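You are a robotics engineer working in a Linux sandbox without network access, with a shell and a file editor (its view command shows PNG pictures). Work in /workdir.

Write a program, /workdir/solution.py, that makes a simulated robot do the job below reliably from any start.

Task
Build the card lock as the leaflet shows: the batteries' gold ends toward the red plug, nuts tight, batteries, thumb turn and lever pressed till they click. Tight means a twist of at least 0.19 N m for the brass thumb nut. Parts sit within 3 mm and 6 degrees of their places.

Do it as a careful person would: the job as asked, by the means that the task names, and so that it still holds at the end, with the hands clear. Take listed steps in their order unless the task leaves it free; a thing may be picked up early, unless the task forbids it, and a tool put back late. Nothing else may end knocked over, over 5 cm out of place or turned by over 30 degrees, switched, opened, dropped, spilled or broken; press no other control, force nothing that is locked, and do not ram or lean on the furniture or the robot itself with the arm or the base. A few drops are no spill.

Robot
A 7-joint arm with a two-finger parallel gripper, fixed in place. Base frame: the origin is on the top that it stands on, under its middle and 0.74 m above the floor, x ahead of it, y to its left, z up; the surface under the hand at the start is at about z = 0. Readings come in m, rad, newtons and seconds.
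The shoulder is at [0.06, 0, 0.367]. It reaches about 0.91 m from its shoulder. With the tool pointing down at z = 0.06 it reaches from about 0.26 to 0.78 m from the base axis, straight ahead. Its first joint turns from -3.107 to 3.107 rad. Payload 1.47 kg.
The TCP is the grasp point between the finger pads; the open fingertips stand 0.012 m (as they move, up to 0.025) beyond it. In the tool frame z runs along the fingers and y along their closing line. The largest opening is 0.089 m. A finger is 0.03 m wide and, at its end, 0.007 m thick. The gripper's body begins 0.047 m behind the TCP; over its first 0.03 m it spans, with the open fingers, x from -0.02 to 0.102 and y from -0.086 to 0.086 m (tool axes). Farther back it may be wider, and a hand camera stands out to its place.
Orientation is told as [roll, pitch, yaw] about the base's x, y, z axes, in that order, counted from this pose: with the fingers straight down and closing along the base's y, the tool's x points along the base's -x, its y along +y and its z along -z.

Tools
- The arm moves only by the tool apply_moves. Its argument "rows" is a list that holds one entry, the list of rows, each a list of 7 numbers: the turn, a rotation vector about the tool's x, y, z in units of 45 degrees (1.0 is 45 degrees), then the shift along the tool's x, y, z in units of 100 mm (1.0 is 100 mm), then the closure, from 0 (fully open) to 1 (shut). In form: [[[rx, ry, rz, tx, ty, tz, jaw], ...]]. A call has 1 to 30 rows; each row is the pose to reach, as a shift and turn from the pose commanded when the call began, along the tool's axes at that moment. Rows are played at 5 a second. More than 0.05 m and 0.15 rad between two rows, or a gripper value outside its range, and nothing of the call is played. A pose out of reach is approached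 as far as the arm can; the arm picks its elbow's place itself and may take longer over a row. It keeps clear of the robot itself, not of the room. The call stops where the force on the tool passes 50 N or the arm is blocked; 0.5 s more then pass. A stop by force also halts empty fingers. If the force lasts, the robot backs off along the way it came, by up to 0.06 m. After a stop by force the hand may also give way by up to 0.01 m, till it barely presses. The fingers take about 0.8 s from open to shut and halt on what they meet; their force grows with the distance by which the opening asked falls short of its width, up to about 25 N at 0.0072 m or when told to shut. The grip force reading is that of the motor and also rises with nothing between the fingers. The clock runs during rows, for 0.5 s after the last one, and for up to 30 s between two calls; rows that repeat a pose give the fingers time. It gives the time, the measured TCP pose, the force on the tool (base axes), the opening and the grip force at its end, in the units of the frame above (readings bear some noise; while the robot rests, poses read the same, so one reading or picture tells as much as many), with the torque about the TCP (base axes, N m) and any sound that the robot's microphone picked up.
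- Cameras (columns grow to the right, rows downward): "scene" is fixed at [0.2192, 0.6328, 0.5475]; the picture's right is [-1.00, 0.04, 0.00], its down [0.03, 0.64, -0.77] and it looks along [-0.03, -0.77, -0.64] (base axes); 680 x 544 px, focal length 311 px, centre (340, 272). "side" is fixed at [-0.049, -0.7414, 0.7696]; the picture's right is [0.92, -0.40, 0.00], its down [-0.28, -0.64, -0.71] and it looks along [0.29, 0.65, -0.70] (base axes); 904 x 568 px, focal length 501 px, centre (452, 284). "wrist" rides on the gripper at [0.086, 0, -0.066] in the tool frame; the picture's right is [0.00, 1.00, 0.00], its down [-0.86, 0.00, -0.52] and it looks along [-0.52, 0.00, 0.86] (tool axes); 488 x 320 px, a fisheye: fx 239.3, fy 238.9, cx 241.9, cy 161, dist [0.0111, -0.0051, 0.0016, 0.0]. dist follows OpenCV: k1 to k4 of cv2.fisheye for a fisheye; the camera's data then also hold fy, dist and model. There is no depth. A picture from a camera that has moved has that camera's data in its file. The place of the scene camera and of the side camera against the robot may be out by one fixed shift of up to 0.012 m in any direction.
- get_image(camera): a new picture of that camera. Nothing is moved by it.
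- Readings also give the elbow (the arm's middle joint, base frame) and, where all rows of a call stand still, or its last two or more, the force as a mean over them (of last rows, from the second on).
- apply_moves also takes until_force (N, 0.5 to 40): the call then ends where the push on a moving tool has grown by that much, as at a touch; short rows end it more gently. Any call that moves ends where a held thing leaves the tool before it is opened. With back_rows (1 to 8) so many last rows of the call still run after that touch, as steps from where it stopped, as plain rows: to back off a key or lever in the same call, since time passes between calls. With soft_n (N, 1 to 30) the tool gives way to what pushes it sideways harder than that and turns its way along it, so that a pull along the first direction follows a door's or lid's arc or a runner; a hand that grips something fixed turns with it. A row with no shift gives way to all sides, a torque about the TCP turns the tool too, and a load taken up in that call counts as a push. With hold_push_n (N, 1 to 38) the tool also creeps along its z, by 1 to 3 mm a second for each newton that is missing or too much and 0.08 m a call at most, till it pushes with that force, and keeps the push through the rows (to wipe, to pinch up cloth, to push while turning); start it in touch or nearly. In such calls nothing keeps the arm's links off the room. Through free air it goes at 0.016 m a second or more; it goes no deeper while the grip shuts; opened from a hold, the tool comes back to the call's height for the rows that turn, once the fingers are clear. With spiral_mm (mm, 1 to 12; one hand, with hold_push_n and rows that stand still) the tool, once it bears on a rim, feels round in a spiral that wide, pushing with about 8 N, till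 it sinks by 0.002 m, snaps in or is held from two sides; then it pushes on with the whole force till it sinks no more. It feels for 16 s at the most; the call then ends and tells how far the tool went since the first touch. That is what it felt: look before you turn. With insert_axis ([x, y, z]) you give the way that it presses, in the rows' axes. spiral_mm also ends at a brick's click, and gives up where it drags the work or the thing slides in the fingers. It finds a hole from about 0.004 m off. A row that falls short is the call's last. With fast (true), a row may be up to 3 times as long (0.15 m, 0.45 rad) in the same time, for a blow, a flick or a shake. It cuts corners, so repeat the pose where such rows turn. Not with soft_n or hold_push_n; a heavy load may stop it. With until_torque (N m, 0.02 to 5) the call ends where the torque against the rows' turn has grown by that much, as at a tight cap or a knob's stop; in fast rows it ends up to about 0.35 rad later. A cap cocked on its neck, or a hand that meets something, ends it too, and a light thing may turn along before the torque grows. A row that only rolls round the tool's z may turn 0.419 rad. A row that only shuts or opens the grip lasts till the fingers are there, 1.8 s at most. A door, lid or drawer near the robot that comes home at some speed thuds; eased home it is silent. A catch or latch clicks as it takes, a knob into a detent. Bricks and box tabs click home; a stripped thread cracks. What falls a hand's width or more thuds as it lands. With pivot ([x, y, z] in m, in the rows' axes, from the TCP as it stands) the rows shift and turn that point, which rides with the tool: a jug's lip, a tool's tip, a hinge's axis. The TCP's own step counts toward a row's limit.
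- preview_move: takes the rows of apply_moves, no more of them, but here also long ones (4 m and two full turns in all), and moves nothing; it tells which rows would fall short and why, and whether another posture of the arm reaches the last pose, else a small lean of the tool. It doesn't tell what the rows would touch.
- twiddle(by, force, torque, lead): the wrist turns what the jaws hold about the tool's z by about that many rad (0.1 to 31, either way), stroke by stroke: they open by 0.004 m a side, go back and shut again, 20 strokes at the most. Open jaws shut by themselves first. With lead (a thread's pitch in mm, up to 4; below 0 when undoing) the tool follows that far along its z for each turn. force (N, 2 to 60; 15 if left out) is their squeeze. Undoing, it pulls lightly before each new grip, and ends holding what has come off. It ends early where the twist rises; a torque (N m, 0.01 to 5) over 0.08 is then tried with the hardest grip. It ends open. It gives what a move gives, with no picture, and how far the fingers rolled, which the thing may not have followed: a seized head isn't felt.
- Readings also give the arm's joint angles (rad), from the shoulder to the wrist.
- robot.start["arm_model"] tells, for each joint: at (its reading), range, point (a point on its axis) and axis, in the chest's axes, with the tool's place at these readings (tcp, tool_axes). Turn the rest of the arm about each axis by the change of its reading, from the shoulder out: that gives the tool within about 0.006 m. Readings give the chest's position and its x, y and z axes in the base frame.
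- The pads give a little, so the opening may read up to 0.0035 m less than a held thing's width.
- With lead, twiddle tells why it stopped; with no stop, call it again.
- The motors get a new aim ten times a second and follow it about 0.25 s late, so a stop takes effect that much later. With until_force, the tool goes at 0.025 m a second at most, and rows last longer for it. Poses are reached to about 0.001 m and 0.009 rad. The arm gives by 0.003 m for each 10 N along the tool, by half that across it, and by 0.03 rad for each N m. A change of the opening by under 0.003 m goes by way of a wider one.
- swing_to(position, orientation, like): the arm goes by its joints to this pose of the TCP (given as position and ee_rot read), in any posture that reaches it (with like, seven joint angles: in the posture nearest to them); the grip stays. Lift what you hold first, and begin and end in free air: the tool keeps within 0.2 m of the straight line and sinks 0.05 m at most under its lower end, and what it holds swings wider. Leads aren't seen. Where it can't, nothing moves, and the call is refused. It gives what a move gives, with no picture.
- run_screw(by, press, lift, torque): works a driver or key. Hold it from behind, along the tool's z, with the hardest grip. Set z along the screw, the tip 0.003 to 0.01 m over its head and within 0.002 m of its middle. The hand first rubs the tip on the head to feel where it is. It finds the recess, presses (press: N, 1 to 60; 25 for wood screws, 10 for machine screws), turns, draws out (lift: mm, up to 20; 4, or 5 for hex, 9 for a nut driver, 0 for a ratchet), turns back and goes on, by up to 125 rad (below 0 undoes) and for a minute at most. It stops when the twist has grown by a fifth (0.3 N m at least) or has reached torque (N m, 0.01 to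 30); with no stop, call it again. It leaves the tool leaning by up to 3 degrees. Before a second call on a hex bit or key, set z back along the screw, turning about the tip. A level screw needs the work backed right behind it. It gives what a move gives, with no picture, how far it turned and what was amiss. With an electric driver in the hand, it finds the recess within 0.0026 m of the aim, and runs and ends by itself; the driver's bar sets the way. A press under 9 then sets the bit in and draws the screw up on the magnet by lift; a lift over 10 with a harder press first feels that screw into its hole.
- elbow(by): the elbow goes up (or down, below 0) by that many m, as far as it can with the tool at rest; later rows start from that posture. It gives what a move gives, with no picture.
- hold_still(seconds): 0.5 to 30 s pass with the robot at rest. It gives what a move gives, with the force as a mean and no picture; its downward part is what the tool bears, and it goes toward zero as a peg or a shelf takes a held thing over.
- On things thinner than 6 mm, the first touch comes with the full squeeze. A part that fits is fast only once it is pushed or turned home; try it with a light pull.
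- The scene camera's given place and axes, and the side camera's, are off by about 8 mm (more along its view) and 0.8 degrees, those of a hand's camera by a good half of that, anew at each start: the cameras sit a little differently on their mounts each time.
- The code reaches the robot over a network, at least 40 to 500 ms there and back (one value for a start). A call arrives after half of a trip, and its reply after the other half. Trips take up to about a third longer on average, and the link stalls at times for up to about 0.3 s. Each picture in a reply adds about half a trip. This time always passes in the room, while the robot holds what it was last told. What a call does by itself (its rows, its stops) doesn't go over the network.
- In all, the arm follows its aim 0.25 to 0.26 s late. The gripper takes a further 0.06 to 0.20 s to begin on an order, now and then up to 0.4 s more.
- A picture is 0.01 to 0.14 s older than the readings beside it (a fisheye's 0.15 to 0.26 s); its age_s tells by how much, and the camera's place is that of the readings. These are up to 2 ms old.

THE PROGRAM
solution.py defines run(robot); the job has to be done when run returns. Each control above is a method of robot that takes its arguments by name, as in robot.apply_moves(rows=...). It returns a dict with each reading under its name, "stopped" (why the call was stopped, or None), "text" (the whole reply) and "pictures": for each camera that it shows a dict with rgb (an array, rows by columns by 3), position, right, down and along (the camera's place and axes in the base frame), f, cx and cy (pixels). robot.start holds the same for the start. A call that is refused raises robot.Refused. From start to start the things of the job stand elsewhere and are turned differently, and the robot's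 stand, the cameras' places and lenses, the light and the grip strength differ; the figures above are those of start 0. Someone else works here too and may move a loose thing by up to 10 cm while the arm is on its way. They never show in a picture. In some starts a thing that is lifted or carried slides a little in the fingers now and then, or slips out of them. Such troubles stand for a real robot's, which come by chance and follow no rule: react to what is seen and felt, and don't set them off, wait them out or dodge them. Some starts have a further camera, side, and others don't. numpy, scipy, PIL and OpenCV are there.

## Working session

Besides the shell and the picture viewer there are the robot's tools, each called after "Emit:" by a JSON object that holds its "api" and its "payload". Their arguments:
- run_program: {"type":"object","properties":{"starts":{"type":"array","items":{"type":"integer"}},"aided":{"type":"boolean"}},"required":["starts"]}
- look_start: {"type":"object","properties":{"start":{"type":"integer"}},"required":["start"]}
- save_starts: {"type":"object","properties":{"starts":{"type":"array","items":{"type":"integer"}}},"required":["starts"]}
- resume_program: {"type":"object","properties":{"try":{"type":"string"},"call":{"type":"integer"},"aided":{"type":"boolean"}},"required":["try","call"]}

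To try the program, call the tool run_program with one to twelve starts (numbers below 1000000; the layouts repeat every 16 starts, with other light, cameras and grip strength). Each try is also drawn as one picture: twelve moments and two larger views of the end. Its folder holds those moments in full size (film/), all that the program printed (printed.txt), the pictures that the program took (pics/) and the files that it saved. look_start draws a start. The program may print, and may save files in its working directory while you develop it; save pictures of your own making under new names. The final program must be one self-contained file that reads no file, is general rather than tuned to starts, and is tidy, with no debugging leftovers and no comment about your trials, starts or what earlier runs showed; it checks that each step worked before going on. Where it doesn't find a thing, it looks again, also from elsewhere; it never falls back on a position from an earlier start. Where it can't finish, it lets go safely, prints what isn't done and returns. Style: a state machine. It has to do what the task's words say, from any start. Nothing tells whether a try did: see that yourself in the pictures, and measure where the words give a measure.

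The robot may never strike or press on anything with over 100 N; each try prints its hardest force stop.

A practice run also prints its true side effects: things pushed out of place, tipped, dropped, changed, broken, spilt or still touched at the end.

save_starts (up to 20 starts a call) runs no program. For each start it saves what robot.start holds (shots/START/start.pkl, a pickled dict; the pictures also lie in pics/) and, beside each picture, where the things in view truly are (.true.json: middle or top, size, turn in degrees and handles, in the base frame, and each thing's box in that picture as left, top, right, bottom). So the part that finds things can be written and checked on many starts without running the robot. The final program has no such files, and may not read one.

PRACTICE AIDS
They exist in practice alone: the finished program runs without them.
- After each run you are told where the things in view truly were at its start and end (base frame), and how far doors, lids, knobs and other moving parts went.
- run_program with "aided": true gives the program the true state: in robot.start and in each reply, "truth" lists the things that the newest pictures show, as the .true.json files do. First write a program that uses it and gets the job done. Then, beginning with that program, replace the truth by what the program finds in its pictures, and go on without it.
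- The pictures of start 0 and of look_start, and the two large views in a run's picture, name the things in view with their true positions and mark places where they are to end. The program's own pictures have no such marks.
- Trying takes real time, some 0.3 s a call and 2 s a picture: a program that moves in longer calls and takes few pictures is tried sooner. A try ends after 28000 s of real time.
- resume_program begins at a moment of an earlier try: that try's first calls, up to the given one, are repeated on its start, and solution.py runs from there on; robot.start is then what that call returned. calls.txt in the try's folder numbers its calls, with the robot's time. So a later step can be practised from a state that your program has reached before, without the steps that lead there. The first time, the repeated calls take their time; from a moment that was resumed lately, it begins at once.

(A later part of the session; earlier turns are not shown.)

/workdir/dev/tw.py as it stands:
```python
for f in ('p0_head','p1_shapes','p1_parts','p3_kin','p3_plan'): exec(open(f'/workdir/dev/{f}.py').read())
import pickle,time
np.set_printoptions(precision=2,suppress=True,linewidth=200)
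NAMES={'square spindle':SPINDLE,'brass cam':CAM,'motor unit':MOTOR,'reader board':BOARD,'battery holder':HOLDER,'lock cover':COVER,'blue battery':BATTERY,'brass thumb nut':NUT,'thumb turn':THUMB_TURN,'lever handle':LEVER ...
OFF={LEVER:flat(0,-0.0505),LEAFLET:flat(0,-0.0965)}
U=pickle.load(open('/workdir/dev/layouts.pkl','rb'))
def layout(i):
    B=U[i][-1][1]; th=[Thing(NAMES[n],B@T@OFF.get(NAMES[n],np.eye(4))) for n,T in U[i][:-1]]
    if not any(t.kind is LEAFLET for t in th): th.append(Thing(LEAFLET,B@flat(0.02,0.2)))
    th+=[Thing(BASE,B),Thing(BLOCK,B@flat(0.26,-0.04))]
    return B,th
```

```bash
cd /workdir; cat dev/p3_plan.py dev/p4_arm.py
```

```text
# ---------------------------------------------------------------- choosing a grasp

BACK_OFF = 0.06
TABLE_TOP = box(0, 0, 4000, 4000, -100, 0)
Grasp = namedtuple("Grasp", "hold width opening cost")  # hold is the tool's pose in the part's frame
Plan = namedtuple("Plan", "cost thing grasp entry")  # entry is the posture from which the hand goes in


def grasp_from(grip, flip, lean=0.0, shift=0.0, skew=0.0):
    """The grip, leaning about the closing line with the fingers' lowest corner a little past the part's middle."""
    corner = np.sign(lean) * 0.016
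    lowest = np.sign(lean) * max(0.002, 0.016 - 0.02 * abs(lean)) + shift
    hold = (flat(grip.x * MM, grip.y * MM, grip.tips * MM, grip.yaw + flip + skew) @ pose((lowest, 0, 0), (0, lean, 0))
            @ flat(-corner, 0, fingertip(grip.width * MM)) @ FINGERS_DOWN)
    opening = grip.width / np.cos(skew) + (32 + 2 * abs(shift) / MM) * np.tan(abs(skew)) + 2 * grip.gap
    cost = grip.cost + 2 * abs(lean) + 2 * abs(skew) + 80 * abs(shift)
    return Grasp(hold, grip.width * MM, min(WIDEST, opening * MM), cost)


def exact_grasps(kind):
    """The upright grasps, with which a part can be fitted."""
    found = [grasp_from(grip, flip) for grip in kind.grips if grip.exact for flip in (0, PI)]
    return sorted(found, key=lambda grasp: grasp.cost)


def rough_grasps(kind, rng):
    """Many grasps that are good enough to bring a part to a better place."""
    found = [grasp_from(grip, flip, lean) for grip in kind.grips for flip in (0, PI)
             for lean in np.linspace(-0.8, 0.8, 9)]
    for _ in range(2500):
        grip = kind.grips[rng.integers(len(kind.grips))]
        lean, shift, skew = rng.uniform(-1, 1, 3) * (1.1, 0.012 if grip.skew else 0.003, grip.skew)
        found.append(grasp_from(grip, PI * rng.integers(2), lean, shift, skew))
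    return sorted(found, key=lambda grasp: grasp.cost)


def part_balls(kind, hold):
    """A held part as balls, in the tool's frame."""
    rows = []
    for solid in placed(kind.hull, inverse(hold)):
        size = max(solid.half.min(), 0.004)
        ticks = [np.linspace(-1, 1, int(np.ceil(half / size - 1.01)) + 1) * max(half - size, 0) for half in solid.half]
        rows += [(*centre, size * 1.15) for centre in carry(solid.T, list(itertools.product(*ticks)))]
    return np.array(rows)


def backed_off(T, distance=BACK_OFF):
    return T @ flat(0, 0, -distance)


def way_in(T, entry, width, solids, shunned, near=None):
    """The posture at `entry` from which a straight move reaches T, and its cost; None if that way isn't clear."""
    balls = hand_balls(width)
    stack = np.array([shifted(T, (entry[:3, 3] - T[:3, 3]) * share) for share in (0, 0.15, 0.4, 0.7, 1)])
    own = clearance(balls_at(stack, balls), STAND).min()
    if own < 0.004:
        return None, np.inf
    fingers = clearance(balls_at(stack, balls[:-len(BODY_BALLS)]), solids).min()
    body = clearance(balls_at(stack, BODY_BALLS), solids + [TABLE_TOP]).min()
    if fingers < 0.0005 or body < 0.006:
        return None, np.inf
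    space = Space(balls, solids + [TABLE_TOP], shunned)
    q, cost = space.posture(T, near, 0.15)
    if q is None:
        return None, np.inf
    first, _ = space.posture(entry, q, margin=0.008)
    if first is None or abs(first - q)[[1, 3, 4, 5]].max() > 0.8:
        return None, np.inf
    return first, cost + 200 * max(0, 0.004 - fingers) + 30 * max(0, 0.02 - body) + 100 * max(0, 0.015 - own)


def source_kind(step):
    return BLOCK if step.kind is SPINDLE else step.kind


def seats_of(step, lock):
    return [lock @ step.seat @ flat(0, 0, 0, 2 * PI * k / step.kind.repeats) for k in range(step.kind.repeats)]


def nearest_twin(kind, T, near):
    """Of the poses that look just like T, the one closest to `near`."""
    period = 2 * PI / kind.repeats
    return T @ flat(0, 0, 0, wrap(yaw_of(T) - yaw_of(near), period) - (yaw_of(T) - yaw_of(near)))


def centred(kind, held, grasp):
    """A part's pose in the hand once the pads have pushed it to their middle and, if it has flats, squared it."""
    meant = inverse(grasp.hold)
    out = held.copy() if kind is CAM else pose(held[:3, 3], turn_of(meant))
    out[1, 3] = meant[1, 3]
    return out


def azimuth_of(point):
    return np.arctan2(point[1] - SHOULDER[1], point[0] - SHOULDER[0])


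def spots_in_reach():
    """A grid of the places on the table where a part could be fetched."""
    spots = level_grid(SHOULDER, 0.005, 0.025, 32).reshape(-1, 3)
    return spots[(norm(spots - SHOULDER) < 0.88) & (spots[:, 0] > -0.2) & (STAND[1].distance(spots) > 0.005)]


# ---------------------------------------------------------------- driving the arm

class Setback(Exception):
    """A move or a check didn't work out."""


class OutOfReach(Setback):
    """The arm couldn't follow a straight move from its present posture."""


class Arm:
    """The robot's controls in terms of poses. `aim` is the pose commanded, `at` the pose measured."""

    def __init__(self, robot):
        self.robot, self.jaw, self.has_clicked = robot, 0.0, False
        self.note(robot.start)
        self.aim = self.at.copy()

    def note(self, reply):
        self.at, self.q = tool_pose(reply), np.array(reply["joint angles"])
        self.width, self.force = reply["grip_width"], np.array(reply["ft_force"])
        self.stopped = reply["stopped"] or ""
        self.fell_short = any("out of reach" in name for name in reply)
        for sound in re.findall("snap|click|pop", str(reply.get("heard"))):
            self.has_clicked = sound != "pop"

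    def call(self, control, **arguments):
        self.note(getattr(self.robot, control)(**arguments))
        if self.stopped or self.fell_short:
            self.aim = self.at.copy()
        if "left the tool" in self.stopped:
            raise Setback("the part slipped out of the fingers")
        if self.fell_short:
            raise OutOfReach("a pose was out of reach")

    def move(self, T, step=0.015, rest=1, **options):
        """Goes straight to the pose; tells whether it got there without a stop."""
        way = inverse(self.aim) @ T
        turn, shift = turn_of(way), way[:3, 3]
        count = max(1, int(np.ceil(max(norm(shift) / step, norm(turn) / 0.1))))
        done = min(count, 30 - rest)
        rows = [[*(turn * k / count / (PI / 4)).tolist(), *(shift * k / count / 0.1).tolist(), self.jaw]
                for k in range(1, done + 1)]
        self.call("apply_moves", rows=[rows + rows[-1:] * rest], **options)
        if self.stopped:
            return False
        self.aim = self.aim @ pose(shift * done / count, turn * done / count)
        return done == count or self.move(T, step, rest, **options)

    def must_move(self, T, **options):
        if not self.move(T, **options):
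            raise Setback(f"the hand was stopped: {self.stopped}")

    def rise(self, height, **options):
        self.must_move(shifted(self.aim, UP * height), **options)

    def push(self, T, force, step=0.0015):
        """Goes toward the pose until the push has grown to this force, and then stops leaning."""
        if self.move(T, step, until_force=force) and norm((self.aim - self.at)[:3, 3]) > 0.002:
            self.move(self.at)

    def feel(self, radius):
        """Bears down lightly and feels round for the hole."""
        self.move(self.aim, rest=5, hold_push_n=9.0, spiral_mm=radius / MM, insert_axis=(-self.aim[2, :3]).tolist())
        self.aim = self.at.copy()

    def corrected(self, T, gain=0.8):
        """The pose to command for T, given how far the hand now lies off its aim."""
        off = inverse(self.at) @ self.aim
        return T @ pose(gain * off[:3, 3].clip(-0.003, 0.003), gain * turn_of(off).clip(-0.02, 0.02))

    def swing(self, q):
        """Goes to a posture close by; tells whether the robot agreed to."""
        T = links(q[None])[3][0]
        try:
            self.call("swing_to", position=T[:3, 3].tolist(), orientation=angles_of(T).tolist(), like=q.tolist())
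        except self.robot.Refused:
            return False
        if self.stopped:
            raise Setback(f"the arm was stopped: {self.stopped}")
        self.aim = T
        return True

    def open_to(self, width):
        jaw = float(np.clip(1 - width / WIDEST, 0, 1))
        if jaw != self.jaw:
            self.jaw = jaw
            self.move(self.aim)

    def screw(self, torque):
        """Turns what is between the fingers for a while; tells whether the twist has reached the torque."""
        self.call("twiddle", by=31.0, force=15.0, torque=torque, lead=1.0)
        self.aim, self.jaw = self.at.copy(), 1 - self.width / WIDEST
        return "torque asked for" in self.stopped

    def picture(self):
        self.call("hold_still", seconds=0.5)
        return self.robot.get_image(camera="wrist")["pictures"]["wrist"]["rgb"]
```

```bash
cd /workdir; cat dev/p5_job.py
```

```text
# ---------------------------------------------------------------- the job

HOVER = 0.014
NUT_TORQUE = 0.28
MOST_SETBACKS = 25
LOW_THINGS = box(0, 0, 4000, 4000, -100, 25)  # what may lie on the table unseen


class Job:
    """The state machine. Each state is a method that returns the next one; a Setback leads to `recover`."""

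    def __init__(self, robot):
        self.arm, self.camera, self.scene = Arm(robot), Camera(robot.start), Scene()
        self.rng, self.todo, self.views, self.shunned = np.random.default_rng(0), list(STEPS), [], []
        self.source = self.part = self.grasp = self.held = self.target = self.entry = self.after_take = None
        self.unseen = self.focus = None
        self.setbacks = self.sweeps = self.tries = 0
        self.has_overview = False

    def run(self):
        state = self.find_lock
        while state:
            try:
                state = state()
            except (Setback, self.arm.robot.Refused) as setback:
                print("Setback:", setback)
                self.setbacks += 1
                self.shunned += [self.entry] * (isinstance(setback, OutOfReach) and self.entry is not None)
                state = None if state == self.finish else self.recover if self.setbacks < MOST_SETBACKS else self.finish
        print("Not done: " + ", ".join(step.kind.name for step in self.todo) if self.todo else "The lock is built.")

    @property
    def step(self):
        return self.todo[0]

    # ------------------------------------------------------------ getting about and looking

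    def space(self):
        balls = hand_balls(self.arm.width)
        if self.held is not None:
            balls = np.vstack([balls, part_balls(self.part.kind, inverse(self.held))])
        return Space(balls, self.scene.obstacles() + [LOW_THINGS], self.shunned)

    def travel(self, goal):
        """Goes to the posture, in pieces short enough to leave the robot no choice of way; tells whether it got there."""
        self.entry = goal
        for _ in range(4):
            way = self.space().route(self.arm.q, goal)
            if way is None:
                break
            pieces = [q for a, b in zip([self.arm.q] + way, way)
                      for q in np.linspace(a, b, int(abs(b - a)[:6].max() / 1.2) + 2)[1:]]
            refused = next((q for q in pieces if not self.arm.swing(q)), None)
            if refused is None:
                return True
            self.shunned.append(refused)
        self.shunned.append(goal)
        return False

    def view(self):
        return View(self.camera, self.arm.picture(), self.arm.at, self.arm.width)

    def look_at(self, point, distance, yaws=None, leans=(0.3, 0.1, 0.5, -0.1, -0.4, 0.8)):
        """A view with the point near its middle, or None if there is no such place for the hand."""
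        space, best = self.space(), (np.inf, None)
        screens = [solid for solid in self.scene.covers() if solid.distance(point) > 0.015]
        ahead = carry(self.camera.mount, np.array([0, -0.13, 0.99]) * distance)
        yaws = azimuth_of(point) + PI + np.arange(-3, 5) * PI / 4 if yaws is None else yaws
        for (rank, lean), yaw in itertools.product(enumerate(leans), yaws):
            T = flat(0, 0, 0, yaw) @ pose(turn=(0, lean, 0)) @ FINGERS_DOWN
            T = shifted(T, point - T[:3, :3] @ ahead)
            if (0.2 * rank < best[0] and clearance(balls_at(T, space.balls), space.solids) > 0.02
                    and not hidden(point[None], (T @ self.camera.mount)[:3, 3], screens, -0.008)[0]):
                q, cost = space.posture(T, self.arm.q, 0.1, 0.025)
                best = (cost + 0.2 * rank, q) if cost + 0.2 * rank < best[0] else best
        return self.view() if best[1] is not None and self.travel(best[1]) else None

    def observe(self, view):
        self.scene.observe(view)
        spots = self.unseen
        self.unseen = spots[~(view.shows(view.project(spots)) & ~hidden(spots, view.eye, self.scene.covers(), 0.003)
                              & (norm(spots - view.eye) < min(0.48, 1.45 * view.eye[2])))]

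    def suspect(self, point, radius):
        """Something has changed round this point, so it has to be looked at again."""
        spots = spots_in_reach()
        self.focus = point * [1, 1, 0]
        self.unseen = np.unique(np.vstack([self.unseen, spots[norm(spots - self.focus) < radius]]), axis=0)

    # ------------------------------------------------------------ states: getting to know the room

    def find_lock(self):
        arm, scene = self.arm, self.scene
        arm.open_to(WIDEST)
        arm.rise(max(0, 0.32 - arm.aim[2, 3]), step=0.04, rest=0)
        self.views = []
        for azimuth, radius in ((-0.6, 0.3), (0.6, 0.3), (0, 0.3), (-1.3, 0.35), (1.3, 0.35), (-0.5, 0.45), (0.5, 0.45)):
            point = carry(flat(*SHOULDER[:2], 0, azimuth), (radius, 0, 0)) + self.rng.normal(0, 0.02 * bool(self.setbacks), 3)
            view = self.look_at(point, 0.42, [azimuth + PI], [0.2])
            self.views += [view] * (view is not None)
            if len(self.views) > 1:
                self.camera.table_tone = table_tone(self.views)
                for view in self.views:
                    scene.map_table(view)
                    scene.find_base(view)
                if scene.base:
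                    scene.find_leaflet(self.views)
                    return self.calibrate
        raise Setback("the lock base wasn't found")

    def calibrate(self):
        """Looks at the base from several sides, and fits its pose and the camera's place on the hand together."""
        scene, near, given = self.scene, [], self.camera.mount
        for x, yaw in ((0.1, 0), (0.1, PI / 2), (0.1, PI), (-0.1, PI), (-0.1, PI / 2), (-0.1, 0)):
            yaws = yaw_of(scene.facing) + yaw + np.array([0, 0.4, -0.4])
            view = self.look_at(carry(scene.facing, (x, 0, 0.047)), 0.19, yaws, [0, 0.2, -0.2])
            near += [view] * (view is not None)
        self.views += near
        fit = fit_base_and_mount(scene.base.T, near, self.views)
        if fit.match < 0.6:
            scene.base, self.camera.mount = None, given
            raise Setback("the lock base doesn't match its pictures")
        scene.base.T, scene.table = fit.T, scene.table[:0]
        scene.find_leaflet(self.views)
        self.unseen, self.focus = spots_in_reach(), fit.T[:3, 3]
        for view in self.views:
            scene.map_table(view)
        for view in self.views:
            self.observe(view)
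        return self.survey

    def survey(self):
        """Looks closely at what is in doubt, and where it hasn't looked yet, until the parts needed are known."""
        scene = self.scene
        needed = [source_kind(step) for step in self.todo[:1 if self.has_overview else None]]
        missing = [kind for kind in needed if sum(thing.is_sure for thing in scene.of_kind(kind)) < needed.count(kind)]
        if not missing:
            self.has_overview, self.sweeps = True, 0
            return self.choose
        doubtful = [thing for kind in missing for thing in scene.of_kind(kind) if not thing.is_sure and thing.visits < 2]
        spots = self.unseen[[scene.on_table(spot) for spot in self.unseen]] if len(self.unseen) else self.unseen
        if doubtful:
            doubtful[0].visits += 1
            point, distance = doubtful[0].T[:3, 3] + 0.01 * UP, 0.27 - 0.04 * doubtful[0].visits
        elif len(spots):
            weights = np.exp(-norm(spots - self.focus) / 0.2)
            point, distance = spots[((norm(spots[:, None] - spots) < 0.15) @ weights).argmax()], 0.32
            self.unseen = self.unseen[norm(self.unseen - point) > 0.05]
        else:
            return self.start_afresh
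        self.arm.open_to(WIDEST)
        view = self.look_at(point, distance)
        if view:
            self.observe(view)
        return self.survey

    def start_afresh(self):
        """The whole table has been looked over in vain: forgets what may be mistaken, and looks once more."""
        self.sweeps += self.has_overview
        if self.sweeps > 2:
            print(f"No {self.step.kind.name} was found.")
            return self.finish
        if self.has_overview:
            self.scene.things = [thing for thing in self.scene.things if thing.kind.radius > 0.05 and thing.is_sure]
            self.suspect(self.focus, 2.0)
        self.has_overview = True
        return self.survey

    # ------------------------------------------------------------ states: fetching a part

    def part_at(self, thing):
        if thing.kind is BLOCK:
            return Thing(SPINDLE, thing.T @ flat(0, 0, 0.004))
        lifted = any(solid.distance(thing.T[:3, 3]) < 0 for tray in self.scene.of_kind(TRAY) for solid in tray.hull()[:1])
        return Thing(thing.kind, flat(*thing.T[:2, 3], 0.004 * lifted, yaw_of(thing.T)))

    def seat_for(self, hold, width):
        """The cheapest of the step's seats for a part held like this: its cost, its pose and the posture above it."""
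        step, solids, best = self.step, self.scene.obstacles(), (np.inf, None, None)
        for seat in seats_of(step, self.scene.base.T):
            T = seat @ hold
            lowest = shifted(T, UP * (0.011 if step.kind is BATTERY else step.rest))
            q, cost = way_in(lowest, shifted(T, UP * (step.rise + HOVER)), width + 0.006, solids, self.shunned,
                             None if self.held is None else self.arm.q)
            best = (cost, seat, q) if cost < best[0] else best
        return best

    def way_to(self, thing, grasp, near=None):
        T = self.part_at(thing).T @ grasp.hold
        solids = self.scene.obstacles(thing) + placed(BLOCK.hull[:1], thing.T) * (thing.kind is BLOCK)
        return way_in(T, backed_off(T), grasp.opening, solids, self.shunned, near)

    def exact_plans(self, thing):
        """The grasps with which the thing can be both taken and fitted."""
        for grasp in exact_grasps(self.step.kind):
            if self.way_to(thing, grasp)[0] is not None:
                seat_cost, seat, above = self.seat_for(grasp.hold, grasp.width)
                if seat is not None:
                    entry, cost = self.way_to(thing, grasp, above)
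                    yield Plan(grasp.cost + cost + seat_cost - thing.trust, thing, grasp, entry)

    def rough_plans(self, thing):
        """The grasps with which the thing can at least be taken."""
        for grasp in rough_grasps(self.step.kind, self.rng):
            entry, cost = self.way_to(thing, grasp)
            if entry is not None:
                yield Plan(grasp.cost + cost, thing, grasp, entry)

    def choose(self):
        """Picks the part and the grasp for the next step, and goes there."""
        things = [thing for thing in self.scene.of_kind(source_kind(self.step)) if thing.is_sure]
        for plans_for, self.after_take in ((self.exact_plans, self.bring), (self.rough_plans, self.set_down)):
            plans = [plan for thing in things for plan in itertools.islice(plans_for(thing), 24) if plan.entry is not None]
            if plans:
                _, self.source, self.grasp, entry = min(plans, key=lambda plan: plan.cost)
                self.arm.open_to(self.grasp.opening)
                if not self.travel(entry):
                    raise Setback(f"no way to the {self.step.kind.name}")
                return self.approach
        for thing in things:
            thing.grade = thing.visits = 0
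        raise Setback(f"no grasp for the {self.step.kind.name}")

    def approach(self):
        """Measures the part from close by, twice on the way down, and follows it if it has moved a little."""
        arm, scene, thing = self.arm, self.scene, self.source
        for distance in (0.025, 0.0):
            planned, grade = self.part_at(thing).T, thing.grade
            thing.grade = 0
            self.observe(self.view())
            thing.grade = thing.grade or grade
            if thing not in scene.things or norm((thing.T - planned)[:2, 3]) > 0.005:
                arm.must_move(backed_off(planned @ self.grasp.hold), rest=0)
                self.suspect(planned[:3, 3], 0.13)
                return self.survey
            thing.T = nearest_twin(thing.kind, thing.T, planned)
            self.part = self.part_at(thing)
            T = self.part.T @ self.grasp.hold
            if distance:
                arm.must_move(backed_off(T, distance + 0.02), rest=0)
                arm.must_move(backed_off(T, distance), step=0.01, until_force=6.0)
        arm.must_move(arm.corrected(backed_off(T, 0.004)), step=0.004, until_force=6.0)
        arm.move(arm.corrected(T), step=0.002, until_force=4.0)
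        return self.take

    def take(self):
        arm, part, grasp = self.arm, self.part, self.grasp
        held = inverse(arm.at) @ part.T
        arm.open_to(0)
        if not -0.0045 < arm.width - grasp.width < 0.003:
            raise Setback(f"the fingers closed to {arm.width / MM:.0f} mm on the {part.kind.name}")
        self.held, self.tries = centred(part.kind, held, grasp), 0
        if self.source.kind is not BLOCK:
            self.scene.things.remove(self.source)
        self.focus = part.T[:3, 3]
        arm.must_move(shifted(backed_off(arm.aim, 0.016), UP * 0.004), step=0.005, rest=0)
        arm.must_move(backed_off(arm.aim, BACK_OFF - 0.02))
        return self.after_take

    def free_places(self):
        """Poses for the held part on open table in easy reach, the nearest first."""
        kind, scene, spots = self.part.kind, self.scene, spots_in_reach()
        reach = norm((spots - SHOULDER)[:, :2])
        spots = spots[(reach > 0.27) & (reach < 0.6) & (norm(spots[:, None] - self.unseen).min(1, initial=1) > 0.03)]
        outline, solids = part_balls(kind, np.eye(4)), scene.obstacles() + STAND
        for spot in spots[np.argsort(norm(spots - self.arm.at[:3, 3]))]:
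            for turn in np.array([0, 1, -1, 2, -2, 3, -3, 4]) * PI / 4:
                T = flat(*spot[:2], 0, yaw_of(self.arm.at @ self.held) + turn)
                if scene.on_table(spot, kind.radius + 0.04) and clearance(balls_at(T, outline), solids) > 0.03:
                    yield T

    def set_down(self):
        """Puts the part on a free place, where it can be taken properly."""
        arm, kind = self.arm, self.part.kind
        for place in itertools.islice(self.free_places(), 200):
            T = place @ self.grasp.hold
            entry, cost = way_in(T, backed_off(T), self.grasp.opening, self.scene.obstacles(), self.shunned)
            if cost < 1.0 and self.travel(entry):
                arm.must_move(backed_off(T, 0.025), rest=0)
                arm.push(shifted(T, -UP * 0.002), 4.0, 0.003)
                arm.open_to(self.grasp.opening)
                self.held = None
                self.scene.things.append(Thing(kind, place, 0.0))
                arm.must_move(backed_off(arm.aim))
                self.suspect(place[:3, 3], 0.08)
                return self.survey
        raise Setback(f"no place to put the {kind.name} down")

    # ------------------------------------------------------------ states: fitting a part

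    def bring(self):
        _, self.target, above = self.seat_for(inverse(self.held), self.grasp.width)
        if above is None:
            raise Setback(f"the {self.step.kind.name} can't be fitted as it is held")
        return self.align if self.travel(above) else self.bring

    def align(self):
        """Measures how the part lies in the fingers; small differences are left to the sense of touch."""
        kind, view = self.part.kind, self.view()
        if self.arm.width < self.grasp.width - 0.005:
            raise Setback(f"the {kind.name} is no longer in the fingers")
        is_large = kind in (HOLDER, COVER)
        slack = (0.002 * is_large, 0.0003, 0.003, 0, 0.04 * is_large, 0.1 * (kind is CAM))
        fit = refine(placed(kind.looks, self.held), view.tool, [view], slack, (8, 6, 4, 3, 2, 1.5))
        change = np.r_[(inverse(view.tool) @ fit.T)[:3, 3], turn_of(inverse(view.tool) @ fit.T)]
        change *= (abs(change) > np.maximum(3 * fit.spread, (0.0012, 1, 0.001, 1, 0.05, 0.01))) * (fit.match > 0.5)
        self.held = pose(change[:3], change[3:]) @ self.held
        return self.insert

    def height_left(self):
        return (self.arm.at @ self.held)[2, 3] - self.target[2, 3] - self.step.rest

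    def insert(self):
        """Lowers the part onto its seat, and feels for the hole if it stands on the rim."""
        arm, step = self.arm, self.step
        T = self.target @ inverse(self.held)
        arm.has_clicked = False
        if all(arm.move(arm.corrected(shifted(T, UP * (step.rise + above))), 0.003, until_force=5.0) for above in (0.006, 0.002)):
            arm.push(arm.corrected(shifted(T, UP * (step.rest - 0.003))), 5.0)
        if self.height_left() > 0.002:
            arm.feel(0.003 + 0.0015 * self.tries)
        if self.height_left() < 0.0045:
            return self.tighten if step.fastening == "thread" else self.centre if step.kind is COVER else self.release
        self.tries += 1
        arm.must_move(shifted(T, UP * (step.rise + HOVER)), step=0.005)
        if self.tries > 2:
            raise Setback(f"the {step.kind.name} doesn't go on")
        return self.align

    def centre(self):
        """Feels the ends of the cover's play on the studs and holds it midway: the thumb turn's catch needs that."""
        arm, axes = self.arm, self.target[:3, :2].T
        hole = carry(self.held, (0.05, 0, 0))
        T = shifted(self.target @ inverse(self.held), UP * (self.height_left() + 0.0015))
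        middle = np.zeros(2)
        for k, sign in itertools.product((0, 1), (1, -1)):
            arm.must_move(T)
            if arm.move(shifted(T, sign * 0.007 * axes[k]), 0.0005, until_force=4.0):
                raise Setback("the cover isn't on its studs")
            middle[k] += axes[k] @ carry(arm.at, hole) / 2
        for count in range(20):
            arm.must_move(T)
            miss = middle - axes @ carry(arm.at, hole)
            if norm(miss) < 0.00015 + 0.00001 * count:
                break
            T = shifted(T, 0.6 * miss @ axes)
        return self.release

    def tighten(self):
        for _ in range(6):
            if self.arm.screw(NUT_TORQUE):
                return self.release
        raise Setback("the nut doesn't get tight")

    def release(self):
        arm, step = self.arm, self.step
        if step.fastening == "click" and step.kind is not BATTERY:
            arm.push(shifted(arm.aim, -UP * 0.012), 18.0, 0.001)
        arm.open_to(max(arm.width, self.grasp.width + 0.008))
        self.held = None
        arm.rise(0.01, step=0.005, rest=0)
        arm.rise(0.04)
        return self.press if step.fastening == "click" and not arm.has_clicked else self.verify

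    def press(self):
        """Presses the part home with the shut fingertips."""
        arm, kind = self.arm, self.step.kind
        T = self.target @ flat(0, 0, kind.height + fingertip(0), yaw_of(self.grasp.hold @ FINGERS_DOWN)) @ FINGERS_DOWN
        arm.open_to(0)
        arm.must_move(shifted(T, UP * 0.025))
        arm.push(arm.corrected(shifted(T, -UP * 0.012)), 3.0)
        arm.push(shifted(arm.aim, -UP * 0.018), 30.0, 0.001)
        arm.must_move(shifted(T, UP * 0.045))
        arm.open_to(0.05)
        return self.verify

    def verify(self):
        """Looks at the part on its seat."""
        step, view = self.step, self.view()
        others = placed(BASE.looks[4:], self.scene.base.T) * (step.kind not in (NUT, THUMB_TURN, LEVER))
        seen = search(step.kind, view, self.target, 0.004, [], 0.1)
        fit = refine(step.kind.looks, self.target, [view], (0.001, 0.001, 0, 0, 0, 0.03), (4, 3, 2, 1.5), others)
        print(step.kind.name, f"{seen.score:.2f} {fit.match:.2f} {norm((fit.T - self.target)[:2, 3]) / MM:.1f}", self.arm.has_clicked)
        if seen.score < 0.3 or fit.match < 0.3:
            raise Setback(f"the {step.kind.name} isn't on its seat")
        self.scene.fitted.append(Thing(step.kind, self.target))
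        self.todo.pop(0)
        return self.survey if self.todo else self.finish

    # ------------------------------------------------------------ states: setbacks and the end

    def recover(self):
        """Gets clear. A part that is still held is put down; one that was lost is looked for."""
        arm = self.arm
        if self.unseen is None:
            return self.find_lock
        if self.held is not None and arm.width > self.grasp.width - 0.005:
            return self.set_down
        place = arm.at[:3, 3] if self.held is None else (arm.at[:3, 3] + self.focus) / 2
        self.suspect(place, 0.15 + norm(place - arm.at[:3, 3]))
        self.held = None
        if self.source in self.scene.things:
            self.source.grade = self.source.visits = 0
        arm.open_to(max(arm.width + 0.006, self.grasp.opening if self.grasp else 0))
        if arm.at[2, 3] < 0.13:
            arm.move(backed_off(arm.aim, 0.05), step=0.008)
        return self.survey

    def finish(self):
        """Lets go of what is held, on the table, and lifts the hand clear."""
        if self.held is not None:
            self.set_down()
        self.arm.move(backed_off(self.arm.aim, 0.03))


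def run(robot):
    Job(robot).run()
```

```bash
cd /workdir; cat dev/dbg.py dev/logw.py dev/rp.py dev/sn.py dev/ld.py; ls runs; nproc; free -g
```

```text
import os as _os, io as _io
_log=open('log.txt','w')
def _say(*a): print(*a,file=_log,flush=True)
_STD={'stopped','text','time','position','ee_rot','ft_force','wrist_torque','grip_width','grip_force','joint angles','elbow',"joints allow a turn about the tool's z of",'chest position','chest axes','truth','pictures','mean force'}
_NAMES={'square spindle':SPINDLE,'brass cam':CAM,'motor unit':MOTOR,'reader board':BOARD,'battery holder':HOLDER,'lock cover':COVER,'blue battery':BATTERY,'brass thumb nut':NUT,'thumb turn':THUMB_TURN,'lever handle':LEVER}
_G={k:v for k,v in globals().items() if isinstance(v,Kind) or (isinstance(v,type) and v.__module__==Job.__module__)}
_G.update({f'step{i}':s for i,s in enumerate(STEPS)})
_IDS={id(v):k for k,v in _G.items()}
class _P(_pickle.Pickler):
    def persistent_id(s,o): return _IDS.get(id(o))
class _U(_pickle.Unpickler):
    def persistent_load(s,k): return _G[k]
def _snapshot(job,n,name):
    d={k:v for k,v in job.__dict__.items() if k not in('arm','camera','views') and not callable(v)}; d['_after']=getattr(job.after_take,'__name__',None)
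    _os.makedirs('snap',exist_ok=True)
    with open(f'snap/{n}_{name}.pkl','wb') as f: _P(f).dump((d,job.camera.mount,job.camera.table_tone,job.arm.aim,job.arm.jaw))
def run(robot):
    robot=Logged(robot); first=None
    if robot.start['time']>0:
        src,n,first=open('/workdir/dev/resume.txt').read().split()
        start=_pickle.load(open(f'/workdir/runs/{src}/calls.pkl','rb'))[2]
        if 'pictures' not in start or not start['pictures']: start=_pickle.load(open(f'/workdir/runs/{src}/origin.pkl','rb'))
        _pickle.dump(start,open('origin.pkl','wb'))
        now=robot.start; robot.start=start; job=Job(robot)
        d,job.camera.mount,job.camera.table_tone,job.arm.aim,job.arm.jaw=_U(open(f'/workdir/runs/{src}/snap/{n}_{first}.pkl','rb')).load()
        job.__dict__.update(d); robot.n=int(n); job.arm.call('hold_still',seconds=0.5)
    else: job=Job(robot)
    note=job.arm.note; cur=['']; clock=[0]; t0=_time.time()
    def noted(reply):
        note(reply); a=job.arm; clock[0]=reply['time']
        if cur[0]=='align' and job.held is not None and reply.get('truth'):
            P=a.at@job.held; c=[t for t in reply['truth'] if _NAMES.get(t['name']) is job.part.kind]
            if c: t=min(c,key=lambda t:norm(P[:2,3]-t['centre'][:2])); _say('    inhand',(a.at[:3,:3].T@(np.r_[t['centre'][:2],t['foot_top_z'][0]]-carry(P,(0,0.0505*(job.part.kind is LEVER),0)))*1e3).round(1),'tilt',t['tilt'])
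        if 'left the tool' in a.stopped: _say('    DROP',[t for t in reply.get('truth') or [] if _NAMES.get(t['name']) is job.part.kind],a.at[:3,3])
        extra={k:v for k,v in reply.items() if k not in _STD and not k.startswith('stopped in')}
        if cur[0] in _VERBOSE or a.stopped or extra:
            s=f'    #{robot.n} t{reply["time"]:.0f} z{a.at[2,3]*1e3:.1f} F{a.force.round()} w{a.width*1e3:.1f}'
            if job.target is not None and job.held is not None:
                D=inverse(job.target)@a.at@job.held; s+=f' d{(D[:3,3]*1e3).round(1)} r{(turn_of(D)*1e3).round()}'
            st=a.stopped or ''
            _say(s,'TOUCH' if 'by as much as was asked' in st else st[:150],extra or '')
    job.arm.note=noted
    def wrap_state(name):
        f=getattr(job,name)
        def g(*a,**k):
            cur[0]=name; kind=job.todo[0].kind.name if job.todo else ''; robot.tag=(name,kind,len(job.todo))
            if clock[0]>_LIMIT+(robot.start['time'] if first else 0): print('TIME CAP'); return None
            _say(f'#{robot.n}',name,kind,f't{clock[0]:.0f} r{_time.time()-t0:.0f}'); _snapshot(job,robot.n,name)
            _pickle.dump(('state',{},dict(mount=job.camera.mount,tone=job.camera.table_tone,base=job.scene.base and job.scene.base.T,held=job.held,target=job.target,part=job.part and job.part.T,grasp=job.grasp and tuple(job.grasp),things=[(t.kind.name,t.T,t.grade,t.trust) for t in job.scene.things]),robot.tag,0),robot.f)
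            try: return f(*a,**k)
            except Setback as e: _say('  SETBACK',e); raise
        g.__name__=name; setattr(job,name,g)
    for name in _STATES: wrap_state(name)
    if first: job.after_take=getattr(job,job._after or 'bring'); job.find_lock=getattr(job,first)
    if _os.path.exists('/workdir/dev/exp.py') and first: exec(open('/workdir/dev/exp.py').read(),{**globals(),**locals()}); return
    job.run()
_STATES='find_lock calibrate survey start_afresh choose approach take set_down bring align insert centre tighten release press verify recover finish'.split()
_LIMIT=1700
_VERBOSE=('insert','centre','release','press','tighten')


import pickle as _pickle, time as _time
np.set_printoptions(precision=2,suppress=True,linewidth=200)
class Logged:
    """dev only: records every call"""
    def __init__(s,robot):
        s._r=robot; s.start=robot.start; s.Refused=robot.Refused; s.tag=''; s.n=0
        s.f=open('calls.pkl','wb'); _pickle.dump(('start',{},dict(robot.start),'',0),s.f); s.truth=robot.start.get('truth')
    def __getattr__(s,name):
        fn=getattr(s._r,name)
        def call(**kw):
            t=_time.time()
            try: r=fn(**kw)
            except s._r.Refused as e:
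                _pickle.dump((name,kw,str(e),s.tag,_time.time()-t),s.f); s.f.flush(); raise
            s.n+=1
            if r.get('truth') is not None and r.get('pictures'): s.truth=r['truth']
            _pickle.dump((name,kw,dict(r),s.tag,_time.time()-t),s.f); s.f.flush()
            return r
        return call
exec(open('/workdir/dev/ds.py').read())
def rviews(run):
    """views of a job run, with the job's calibrated mount; .state is the newest state record"""
    C=calls(run); o=f'/workdir/runs/{run}/origin.pkl'; cam=Camera(pickle.load(open(o,'rb')) if os.path.exists(o) else C[0][2]); last=C[0][2]; V=[]; st=None; n=0
    for name,kw,r,tag,_ in C[1:]:
        if name=='state': st=r; continue
        if not isinstance(r,dict): continue
        n+=1
        if 'position' in r: last=r
        if name=='get_image':
            v=View(cam,r['pictures']['wrist']['rgb'],tool_pose(last),last['grip_width']); v.tag=tag; v.index=n; v.state=st; v.width=last['grip_width']
            v.truth=[(NAMES[t['name']],tpose(t),t) for t in r.get('truth') or [] if t['name'] in NAMES]; V.append(v)
    cam.given=cam.mount; cam.mount=st['mount']; cam.table_tone=st['tone']
    return cam,V,st
"""load the current solution modules + a snapshot"""
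import pickle,glob,sys,time
src=''.join(open(f'/workdir/dev/{f}.py').read() for f in 'p0_head p1_shapes p1_parts p3_kin p2_view p2_fit p2_find p2_scene p3_plan p4_arm p5_job'.split())
exec(src)
np.set_printoptions(precision=2,suppress=True,linewidth=200)
from ld import *
from vw import grid,save,gain
_G={k:v for k,v in globals().items() if isinstance(v,Kind) or (isinstance(v,type) and v.__module__==Job.__module__)}
_G.update({f'step{i}':s for i,s in enumerate(STEPS)})
class _U(pickle.Unpickler):
    def persistent_load(s,k): return _G[k]
def snap(run,n,name):
    d,mount,tone,aim,jaw=_U(open(f'/workdir/runs/{run}/snap/{n}_{name}.pkl','rb')).load()
    C=[c for c in calls(run) if c[0]!='state' and isinstance(c[2],dict)]
    class R: start=C[0][2]
    job=Job(R); job.__dict__.update(d); job.camera.mount,job.camera.table_tone=mount,tone
    job.arm.note([c for c in C[:n+1] if 'position' in c[2]][-1][2]); job.arm.aim,job.arm.jaw=aim,jaw
    return job
def vec(T): return np.r_[T[:3,3],turn_of(T)]*1e3
import pickle,glob
def calls(run):
    f=open(glob.glob(f'/workdir/runs/{run}*/calls.pkl')[0] if not run.startswith('/') else run+'/calls.pkl','rb'); out=[]
    while True:
        try: out.append(pickle.load(f))
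        except Exception: return out
002_start12
003_start0
004_start16
004_start32
005_start0
006_start16
007_start16
008_start8
009_start8
010_start48
010_start50
010_start57
010_start62
011_start49
011_start51
011_start52
011_start53
011_start54
011_start55
011_start56
011_start58
011_start59
011_start60
011_start61
011_start63
012_start53
012_start55
013_start53
013_start55
014_start48
014_start50
014_start53
014_start55
015_start55
016_start55
017_start55
018_start55
019_start55
020_start50
020_start55
021_start55
022_start55
023_start55
024_start55
025_start48
025_start49
025_start51
025_start52
2
               total        used        free      shared  buff/cache   available
Mem:               3           0           3           0           0           3
Swap:              0           0           0
```

```bash
cd /workdir; cat dev/ds.py dev/vw.py; df -h /workdir | tail -1; du -sh runs; for r in 025_start48 025_start49 025_start51 025_start52; do echo == $r; cat runs/$r/printed.txt | head -30; done; ls runs/025_start51
```

```text
exec(open('/workdir/dev/tw.py').read()); exec(open('/workdir/dev/p2_view.py').read()); exec(open('/workdir/dev/p2_fit.py').read()); exec(open('/workdir/dev/p2_find.py').read()); exec(open('/workdir/dev/p2_scene.py').read())
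from ld import *
from vw import grid,save,gain
def tpose(t): return flat(*t['centre'][:2],t['foot_top_z'][0],np.radians(t['yaw']))@OFF.get(NAMES[t['name']],np.eye(4))
def views(run):
    C=calls(run); cam=Camera(C[0][2]); last=C[0][2]; V=[]
    for i,(name,kw,r,tag,_) in enumerate(C[1:]):
        if not isinstance(r,dict): continue
        if 'position' in r: last=r
        if name=='get_image' and 'wrist' in r['pictures']:
            v=View(cam,r['pictures']['wrist']['rgb'],tool_pose(last),last['grip_width']); v.tag=tag; v.index=i+1
            v.truth=[(NAMES[t['name']],tpose(t),t) for t in r.get('truth') or [] if t['name'] in NAMES]; V.append(v)
    return cam,V
def masked(v):
    im=v.rgb.copy(); e=v.free^(cv2.erode(v.free.astype(np.uint8),np.ones((3,3)))>0); im[e]=(255,0,255); return im
import os
RUNS=sorted(d for d in os.listdir('/workdir/runs') if d[:3] in('010','011'))
def lay(run): return int(run.split('start')[1])%16
def base_of(run): return U[lay(run)][-1][1]

def overlay(v,items,z=3,crop=None,others=()):
    im=gain(cv2.resize(v.rgb,None,fx=z,fy=z,interpolation=cv2.INTER_CUBIC),235).copy(); P=[]
    for looks,T in items:
        px=seen_edges(looks,T,v,others)[1]; P.append(px)
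        for u in px: cv2.circle(im,tuple(np.round((u+.5)*z-.5).astype(int)),1 if z>5 else 0,(255,0,0),-1)
    if crop:
        c=(v.project(carry(items[0][1],items[0][0][0].T[:3,3]))*z).astype(int).clip(0,[488*z,320*z]); im=np.pad(im,((crop,crop),(crop,crop),(0,0)))[c[1]+crop//2:c[1]+crop//2+crop,c[0]+crop//2:c[0]+crop//2+crop]
    return np.ascontiguousarray(im)
def vec(T): return np.r_[T[:3,3],turn_of(T)]*1e3
def calviews(run):
    cam,V=views(run); cam.mount,B=pickle.load(open('/workdir/dev/cal2.pkl','rb'))[run]; cam.table_tone=table_tone(V[:2]); return cam,V,B
def ortho(v,T,w,h,res):
    a,b=np.meshgrid((np.arange(int(w/res))+.5)*res-w/2,h/2-(np.arange(int(h/res))+.5)*res)
    return gain(sample(v.rgb,v.project(carry(T,np.dstack([a,b,a*0]))),cv2.INTER_CUBIC),225)

PAL=np.array([(190,170,120),(120,105,70),(220,220,220),(30,30,30),(0,60,255),(0,200,0),(255,0,0),(255,220,0),(200,90,30),(255,170,255)])
def classes(v): return ((v.colours@PAL)*np.where(v.free,1,.4)[...,None]).clip(0,255).astype(np.uint8)
import pickle,cv2,numpy as np
def load(run): return pickle.load(open(f'/workdir/runs/{run}/log.pkl','rb'))
def project(P,X):
    X=np.asarray(X,float)-P['position']
    x=X@P['right']; y=X@P['down']; z=X@P['along']
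    if P.get('model')=='fisheye':
        r=np.hypot(x,y)+1e-12; th=np.arctan2(r,z); k=P['dist']; t2=th*th
        td=th*(1+t2*(k[0]+t2*(k[1]+t2*(k[2]+t2*k[3]))))
        return np.stack([P['f']*td*x/r+P['cx'],P['fy']*td*y/r+P['cy']],-1)
    return np.stack([P['f']*x/z+P['cx'],P['f']*y/z+P['cy']],-1)
def rect(P,o,u,v,w,h,res):
    a,b=np.meshgrid((np.arange(int(w/res))+.5)*res-w/2,(np.arange(int(h/res))+.5)*res-h/2)
    X=np.array(o)+a[...,None]*np.array(u)+b[...,None]*np.array(v)
    uv=project(P,X).astype(np.float32)
    return cv2.remap(P['rgb'],uv[...,0],uv[...,1],cv2.INTER_CUBIC)
def grid(ims,n):
    ims=list(ims)
    while len(ims)%n: ims.append(np.zeros_like(ims[0]))
    return np.vstack([np.hstack(ims[i:i+n]) for i in range(0,len(ims),n)])
def save(name,im): cv2.imwrite('/workdir/v/'+name+'.png',np.ascontiguousarray(im[...,::-1]))
def gain(im,t=200):
    return np.clip(im.astype(float)*t/np.percentile(im,98),0,255).astype(np.uint8)
/dev/vda        252G  3.3G   78G   5% /
1.8G	runs
== 025_start48
motor unit 0.91 0.40 1.0 False
spindle 0.49 0.78 2.1 False
cam 0.58 0.49 1.9 False
reader board 0.48 0.61 0.4 False
Setback: the arm was stopped: the force on the tool passed its limit at 50 N (the readings are from after the stop); the commanded pose is now the measured one
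Setback: the battery holder doesn't go on
Setback: the arm was stopped: the force on the tool passed its limit at 50 N (the readings are from after the stop); the commanded pose is now the measured one
Setback: the arm was stopped: the force on the tool passed its limit at 50 N (the readings are from after the stop); the commanded pose is now the measured one
Setback: the battery holder doesn't go on
Setback: the battery holder doesn't go on
Setback: the arm was stopped: the force on the tool passed its limit at 50 N (the readings are from after the stop); the commanded pose is now the measured one
Setback: the battery holder doesn't go on
Setback: the arm was stopped: the force on the tool passed its limit at 50 N (the readings are from after the stop); the commanded pose is now the measured one
Setback: the battery holder doesn't go on
Setback: the arm was stopped: the force on the tool passed its limit at 50 N (the readings are from after the stop); the commanded pose is now the measured one
Setback: the part slipped out of the fingers
Setback: the battery holder doesn't go on
Setback: the arm was stopped: the force on the tool passed its limit at 50 N (the readings are from after the stop); the commanded pose is now the measured one
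Setback: the battery holder doesn't go on
Setback: the battery holder doesn't go on
Setback: the arm was stopped: the force on the tool passed its limit at 50 N (the readings are from after the stop); the commanded pose is now the measured one
Setback: the arm was stopped: the force on the tool passed its limit at 50 N (the readings are from after the stop); the commanded pose is now the measured one
Setback: the battery holder doesn't go on
Setback: the arm was stopped: the force on the tool passed its limit at 50 N (the readings are from after the stop); the commanded pose is now the measured one
Setback: the part slipped out of the fingers
Setback: a pose was out of reach
Setback: no grasp for the battery holder
Setback: no grasp for the battery holder
Setback: no grasp for the battery holder
Not done: battery holder, battery, battery, battery, battery, cover, nut, nut, thumb turn, lever
== 025_start49
motor unit 0.91 0.91 0.3 False
spindle 0.22 0.82 1.5 False
Setback: the spindle isn't on its seat
Setback: the fingers closed to 0 mm on the spindle
Setback: the fingers closed to 0 mm on the spindle
Setback: the fingers closed to 0 mm on the spindle
Setback: the fingers closed to 0 mm on the spindle
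Setback: the fingers closed to 0 mm on the spindle
Setback: the fingers closed to 0 mm on the spindle
Setback: the fingers closed to 0 mm on the spindle
Setback: the fingers closed to 0 mm on the spindle
Setback: the fingers closed to 0 mm on the spindle
Setback: the fingers closed to 0 mm on the spindle
Setback: the fingers closed to 0 mm on the spindle
Setback: the fingers closed to 0 mm on the spindle
Setback: the fingers closed to 0 mm on the spindle
Setback: the fingers closed to 0 mm on the spindle
Setback: the fingers closed to 0 mm on the spindle
Setback: the fingers closed to 0 mm on the spindle
Setback: the fingers closed to 0 mm on the spindle
Setback: the fingers closed to 0 mm on the spindle
Setback: the fingers closed to 0 mm on the spindle
Setback: the fingers closed to 0 mm on the spindle
Setback: the fingers closed to 0 mm on the spindle
Setback: the fingers closed to 0 mm on the spindle
Setback: the fingers closed to 0 mm on the spindle
Setback: the fingers closed to 0 mm on the spindle
Not done: spindle, cam, reader board, battery holder, battery, battery, battery, battery, cover, nut, nut, thumb turn, lever
== 025_start51
motor unit 0.90 0.88 0.4 False
spindle 0.55 0.78 1.0 False
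cam 0.75 0.71 0.7 False
reader board 0.66 0.87 0.7 False
battery holder 0.89 0.66 1.0 False
battery 0.81 0.56 0.4 True
battery 0.81 0.56 0.6 True
battery 0.85 0.57 0.5 True
battery 0.84 0.54 0.1 True
cover 1.11 0.92 0.5 False
nut 0.71 0.83 0.2 False
nut 0.77 0.83 0.5 False
thumb turn 0.80 0.64 0.7 True
lever 0.83 0.70 0.4 True
The lock is built.
== 025_start52
motor unit 0.92 0.91 0.6 False
spindle 0.25 0.91 1.5 False
Setback: the spindle isn't on its seat
Setback: the fingers closed to 0 mm on the spindle
Setback: the fingers closed to 0 mm on the spindle
Setback: the fingers closed to 0 mm on the spindle
Setback: the fingers closed to 0 mm on the spindle
Setback: the fingers closed to 0 mm on the spindle
Setback: the fingers closed to 0 mm on the spindle
Setback: the fingers closed to 0 mm on the spindle
Setback: the fingers closed to 0 mm on the spindle
Setback: the fingers closed to 0 mm on the spindle
Setback: the fingers closed to 0 mm on the spindle
Setback: the fingers closed to 0 mm on the spindle
Setback: the fingers closed to 0 mm on the spindle
Setback: the fingers closed to 0 mm on the spindle
Setback: the fingers closed to 0 mm on the spindle
Setback: the fingers closed to 0 mm on the spindle
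Setback: the fingers closed to 0 mm on the spindle
Setback: the fingers closed to 0 mm on the spindle
Setback: the fingers closed to 0 mm on the spindle
Setback: the fingers closed to 0 mm on the spindle
Setback: the fingers closed to 0 mm on the spindle
Setback: the fingers closed to 0 mm on the spindle
Setback: the fingers closed to 0 mm on the spindle
Setback: the fingers closed to 0 mm on the spindle
Setback: the fingers closed to 0 mm on the spindle
Not done: spindle, cam, reader board, battery holder, battery, battery, battery, battery, cover, nut, nut, thumb turn, lever
calls.pkl
calls.txt
film
film.png
log.txt
pics
printed.txt
snap
solution.py
```

```bash
cd /workdir; grep -v '^    ' runs/025_start51/log.txt | awk '{printf "%s | ", $0} END{print ""}' | cut -c1-6000
```

```text
#0 find_lock motor unit t0 r0 | #7 calibrate motor unit t10 r12 | #26 survey motor unit t47 r66 | #26 choose motor unit t47 r66 | #29 approach motor unit t71 r74 | #37 take motor unit t82 r82 | #40 bring motor unit t87 r86 | #42 align motor unit t91 r89 | #44 insert motor unit t92 r92 | #48 release motor unit t112 r108 | #51 verify motor unit t117 r111 | #53 survey spindle t118 r113 | #53 choose spindle t118 r113 | #56 approach spindle t124 r116 | #64 take spindle t134 r125 | #67 bring spindle t139 r129 | #69 align spindle t142 r132 | #71 insert spindle t144 r134 | #74 release spindle t150 r138 | #77 verify spindle t154 r140 | #79 survey cam t156 r141 | #79 choose cam t156 r141 | #81 approach cam t164 r145 | #89 take cam t175 r153 | #92 bring cam t179 r156 | #94 align cam t183 r158 | #96 insert cam t185 r160 | #99 release cam t195 r165 | #102 verify cam t199 r168 | #104 survey reader board t200 r170 | #104 choose reader board t200 r170 | #107 approach reader board t208 r173 | #115 take reader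 board t219 r181 | #118 bring reader board t224 r184 | #119 align reader board t227 r186 | #121 insert reader board t228 r189 | #124 release reader board t234 r192 | #127 verify reader board t239 r195 | #129 survey battery holder t240 r196 | #129 choose battery holder t240 r196 | #132 approach battery holder t248 r199 | #140 take battery holder t260 r208 | #143 set_down battery holder t265 r211 | #152 survey battery holder t284 r226 | #156 survey battery holder t289 r230 | #156 choose battery holder t289 r230 | #159 approach battery holder t297 r233 | #166 survey battery holder t309 r244 | #170 survey battery holder t314 r248 | #173 survey battery holder t317 r253 | #176 survey battery holder t322 r257 | #179 survey battery holder t327 r261 | #183 survey battery holder t334 r265 | #186 survey battery holder t339 r269 | #186 survey battery holder t339 r269 | #186 survey battery holder t339 r269 | #189 survey battery holder t344 r273 | #193 survey battery holder t350 r277 | #193 survey battery holder t350 r277 | #196 survey battery holder t354 r281 | #200 survey battery holder t361 r285 | #203 survey battery holder t368 r289 | #206 survey battery holder t373 r293 | #206 survey battery holder t373 r293 | #209 survey battery holder t377 r296 | #212 survey battery holder t382 r300 | #215 survey battery holder t388 r305 | #218 survey battery holder t395 r310 | #221 survey battery holder t400 r315 | #221 survey battery holder t400 r316 | #224 survey battery holder t406 r319 | #227 survey battery holder t411 r323 | #231 survey battery holder t417 r327 | #231 survey battery holder t417 r327 | #231 survey battery holder t417 r327 | #236 survey battery holder t427 r333 | #236 survey battery holder t427 r333 | #236 survey battery holder t427 r333 | #239 survey battery holder t431 r337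 | #242 survey battery holder t437 r341 | #245 survey battery holder t444 r346 | #245 survey battery holder t444 r346 | #249 survey battery holder t451 r350 | #253 survey battery holder t457 r355 | #253 survey battery holder t457 r355 | #256 survey battery holder t461 r359 | #259 survey battery holder t466 r362 | #259 survey battery holder t466 r362 | #264 survey battery holder t475 r367 | #264 survey battery holder t475 r379 | #267 survey battery holder t491 r386 | #270 survey battery holder t495 r389 | #273 survey battery holder t501 r393 | #277 survey battery holder t509 r398 | #277 survey battery holder t509 r398 | #280 survey battery holder t516 r402 | #283 survey battery holder t520 r405 | #286 survey battery holder t524 r408 | #286 survey battery holder t524 r408 | #289 survey battery holder t529 r411 | #293 survey battery holder t536 r415 | #297 survey battery holder t543 r419 | #297 survey battery holder t543 r419 | #297 survey battery holder t543 r419 | #301 survey battery holder t550 r424 | #301 survey battery holder t550 r424 | #301 survey battery holder t550 r424 | #301 survey battery holder t550 r424 | #305 survey battery holder t557 r429 | #310 survey battery holder t567 r436 | #313 survey battery holder t571 r440 | #316 survey battery holder t576 r445 | #316 survey battery holder t576 r445 | #320 survey battery holder t582 r451 | #320 survey battery holder t582 r451 | #323 survey battery holder t587 r455 | #326 survey battery holder t592 r459 | #326 survey battery holder t592 r459 | #326 start_afresh battery holder t592 r459 | #326 survey battery holder t592 r459 | #330 survey battery holder t600 r470 | #330 choose battery holder t600 r470 | #332 approach battery holder t612 r476 | #339 survey battery holder t624 r488 | #339 choose battery holder t624 r488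 | #340 approach battery holder t625 r489 | #348 take battery holder t637 r497 | #351 bring battery holder t642 r501 | #354 align battery holder t650 r506 | #356 insert battery holder t651 r508 | #359 release battery holder t657 r511 | #362 verify battery holder t662 r514 | #364 survey battery t663 r515 | #364 choose battery t663 r515 | #368 approach battery t670 r518 | #376 take battery t682 r526 | #379 bring battery t686 r528 | #381 align battery t692 r532 | #383 insert battery t693 r533 | #386 release battery t699 r538 | #389 press battery t704 r540 | #395 verify battery t717 r547 | #397 survey battery t718 r549 | #397 choose battery t718 r549 | #399 approach battery t724 r551 | #407 take battery t735 r557 | #410 bring battery t740 r560 | #411 align battery t742 r562 | #413 insert battery t744 r566 | #416 release battery t750 r571 | #419 press battery t754 r574 | #425 verify battery t768 r583 | #427 survey battery t770 r585 | #427 choose battery t770 r585 | #430 approach battery t777 r588 | #438 take battery t788 r595 | #441 bring battery t792 r598 | #443 align battery t797 r602 | #445 insert battery t799 r605 | #448 release battery t805 r611 | #451 press battery t809 r613 | #457 verify battery t824 r623 | #459 survey battery t825 r625 | #459 choose battery t825 r625 | #463 approach battery t838 r634 | #471 take battery t849 r642 | #474 set_down battery t854 r645
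```

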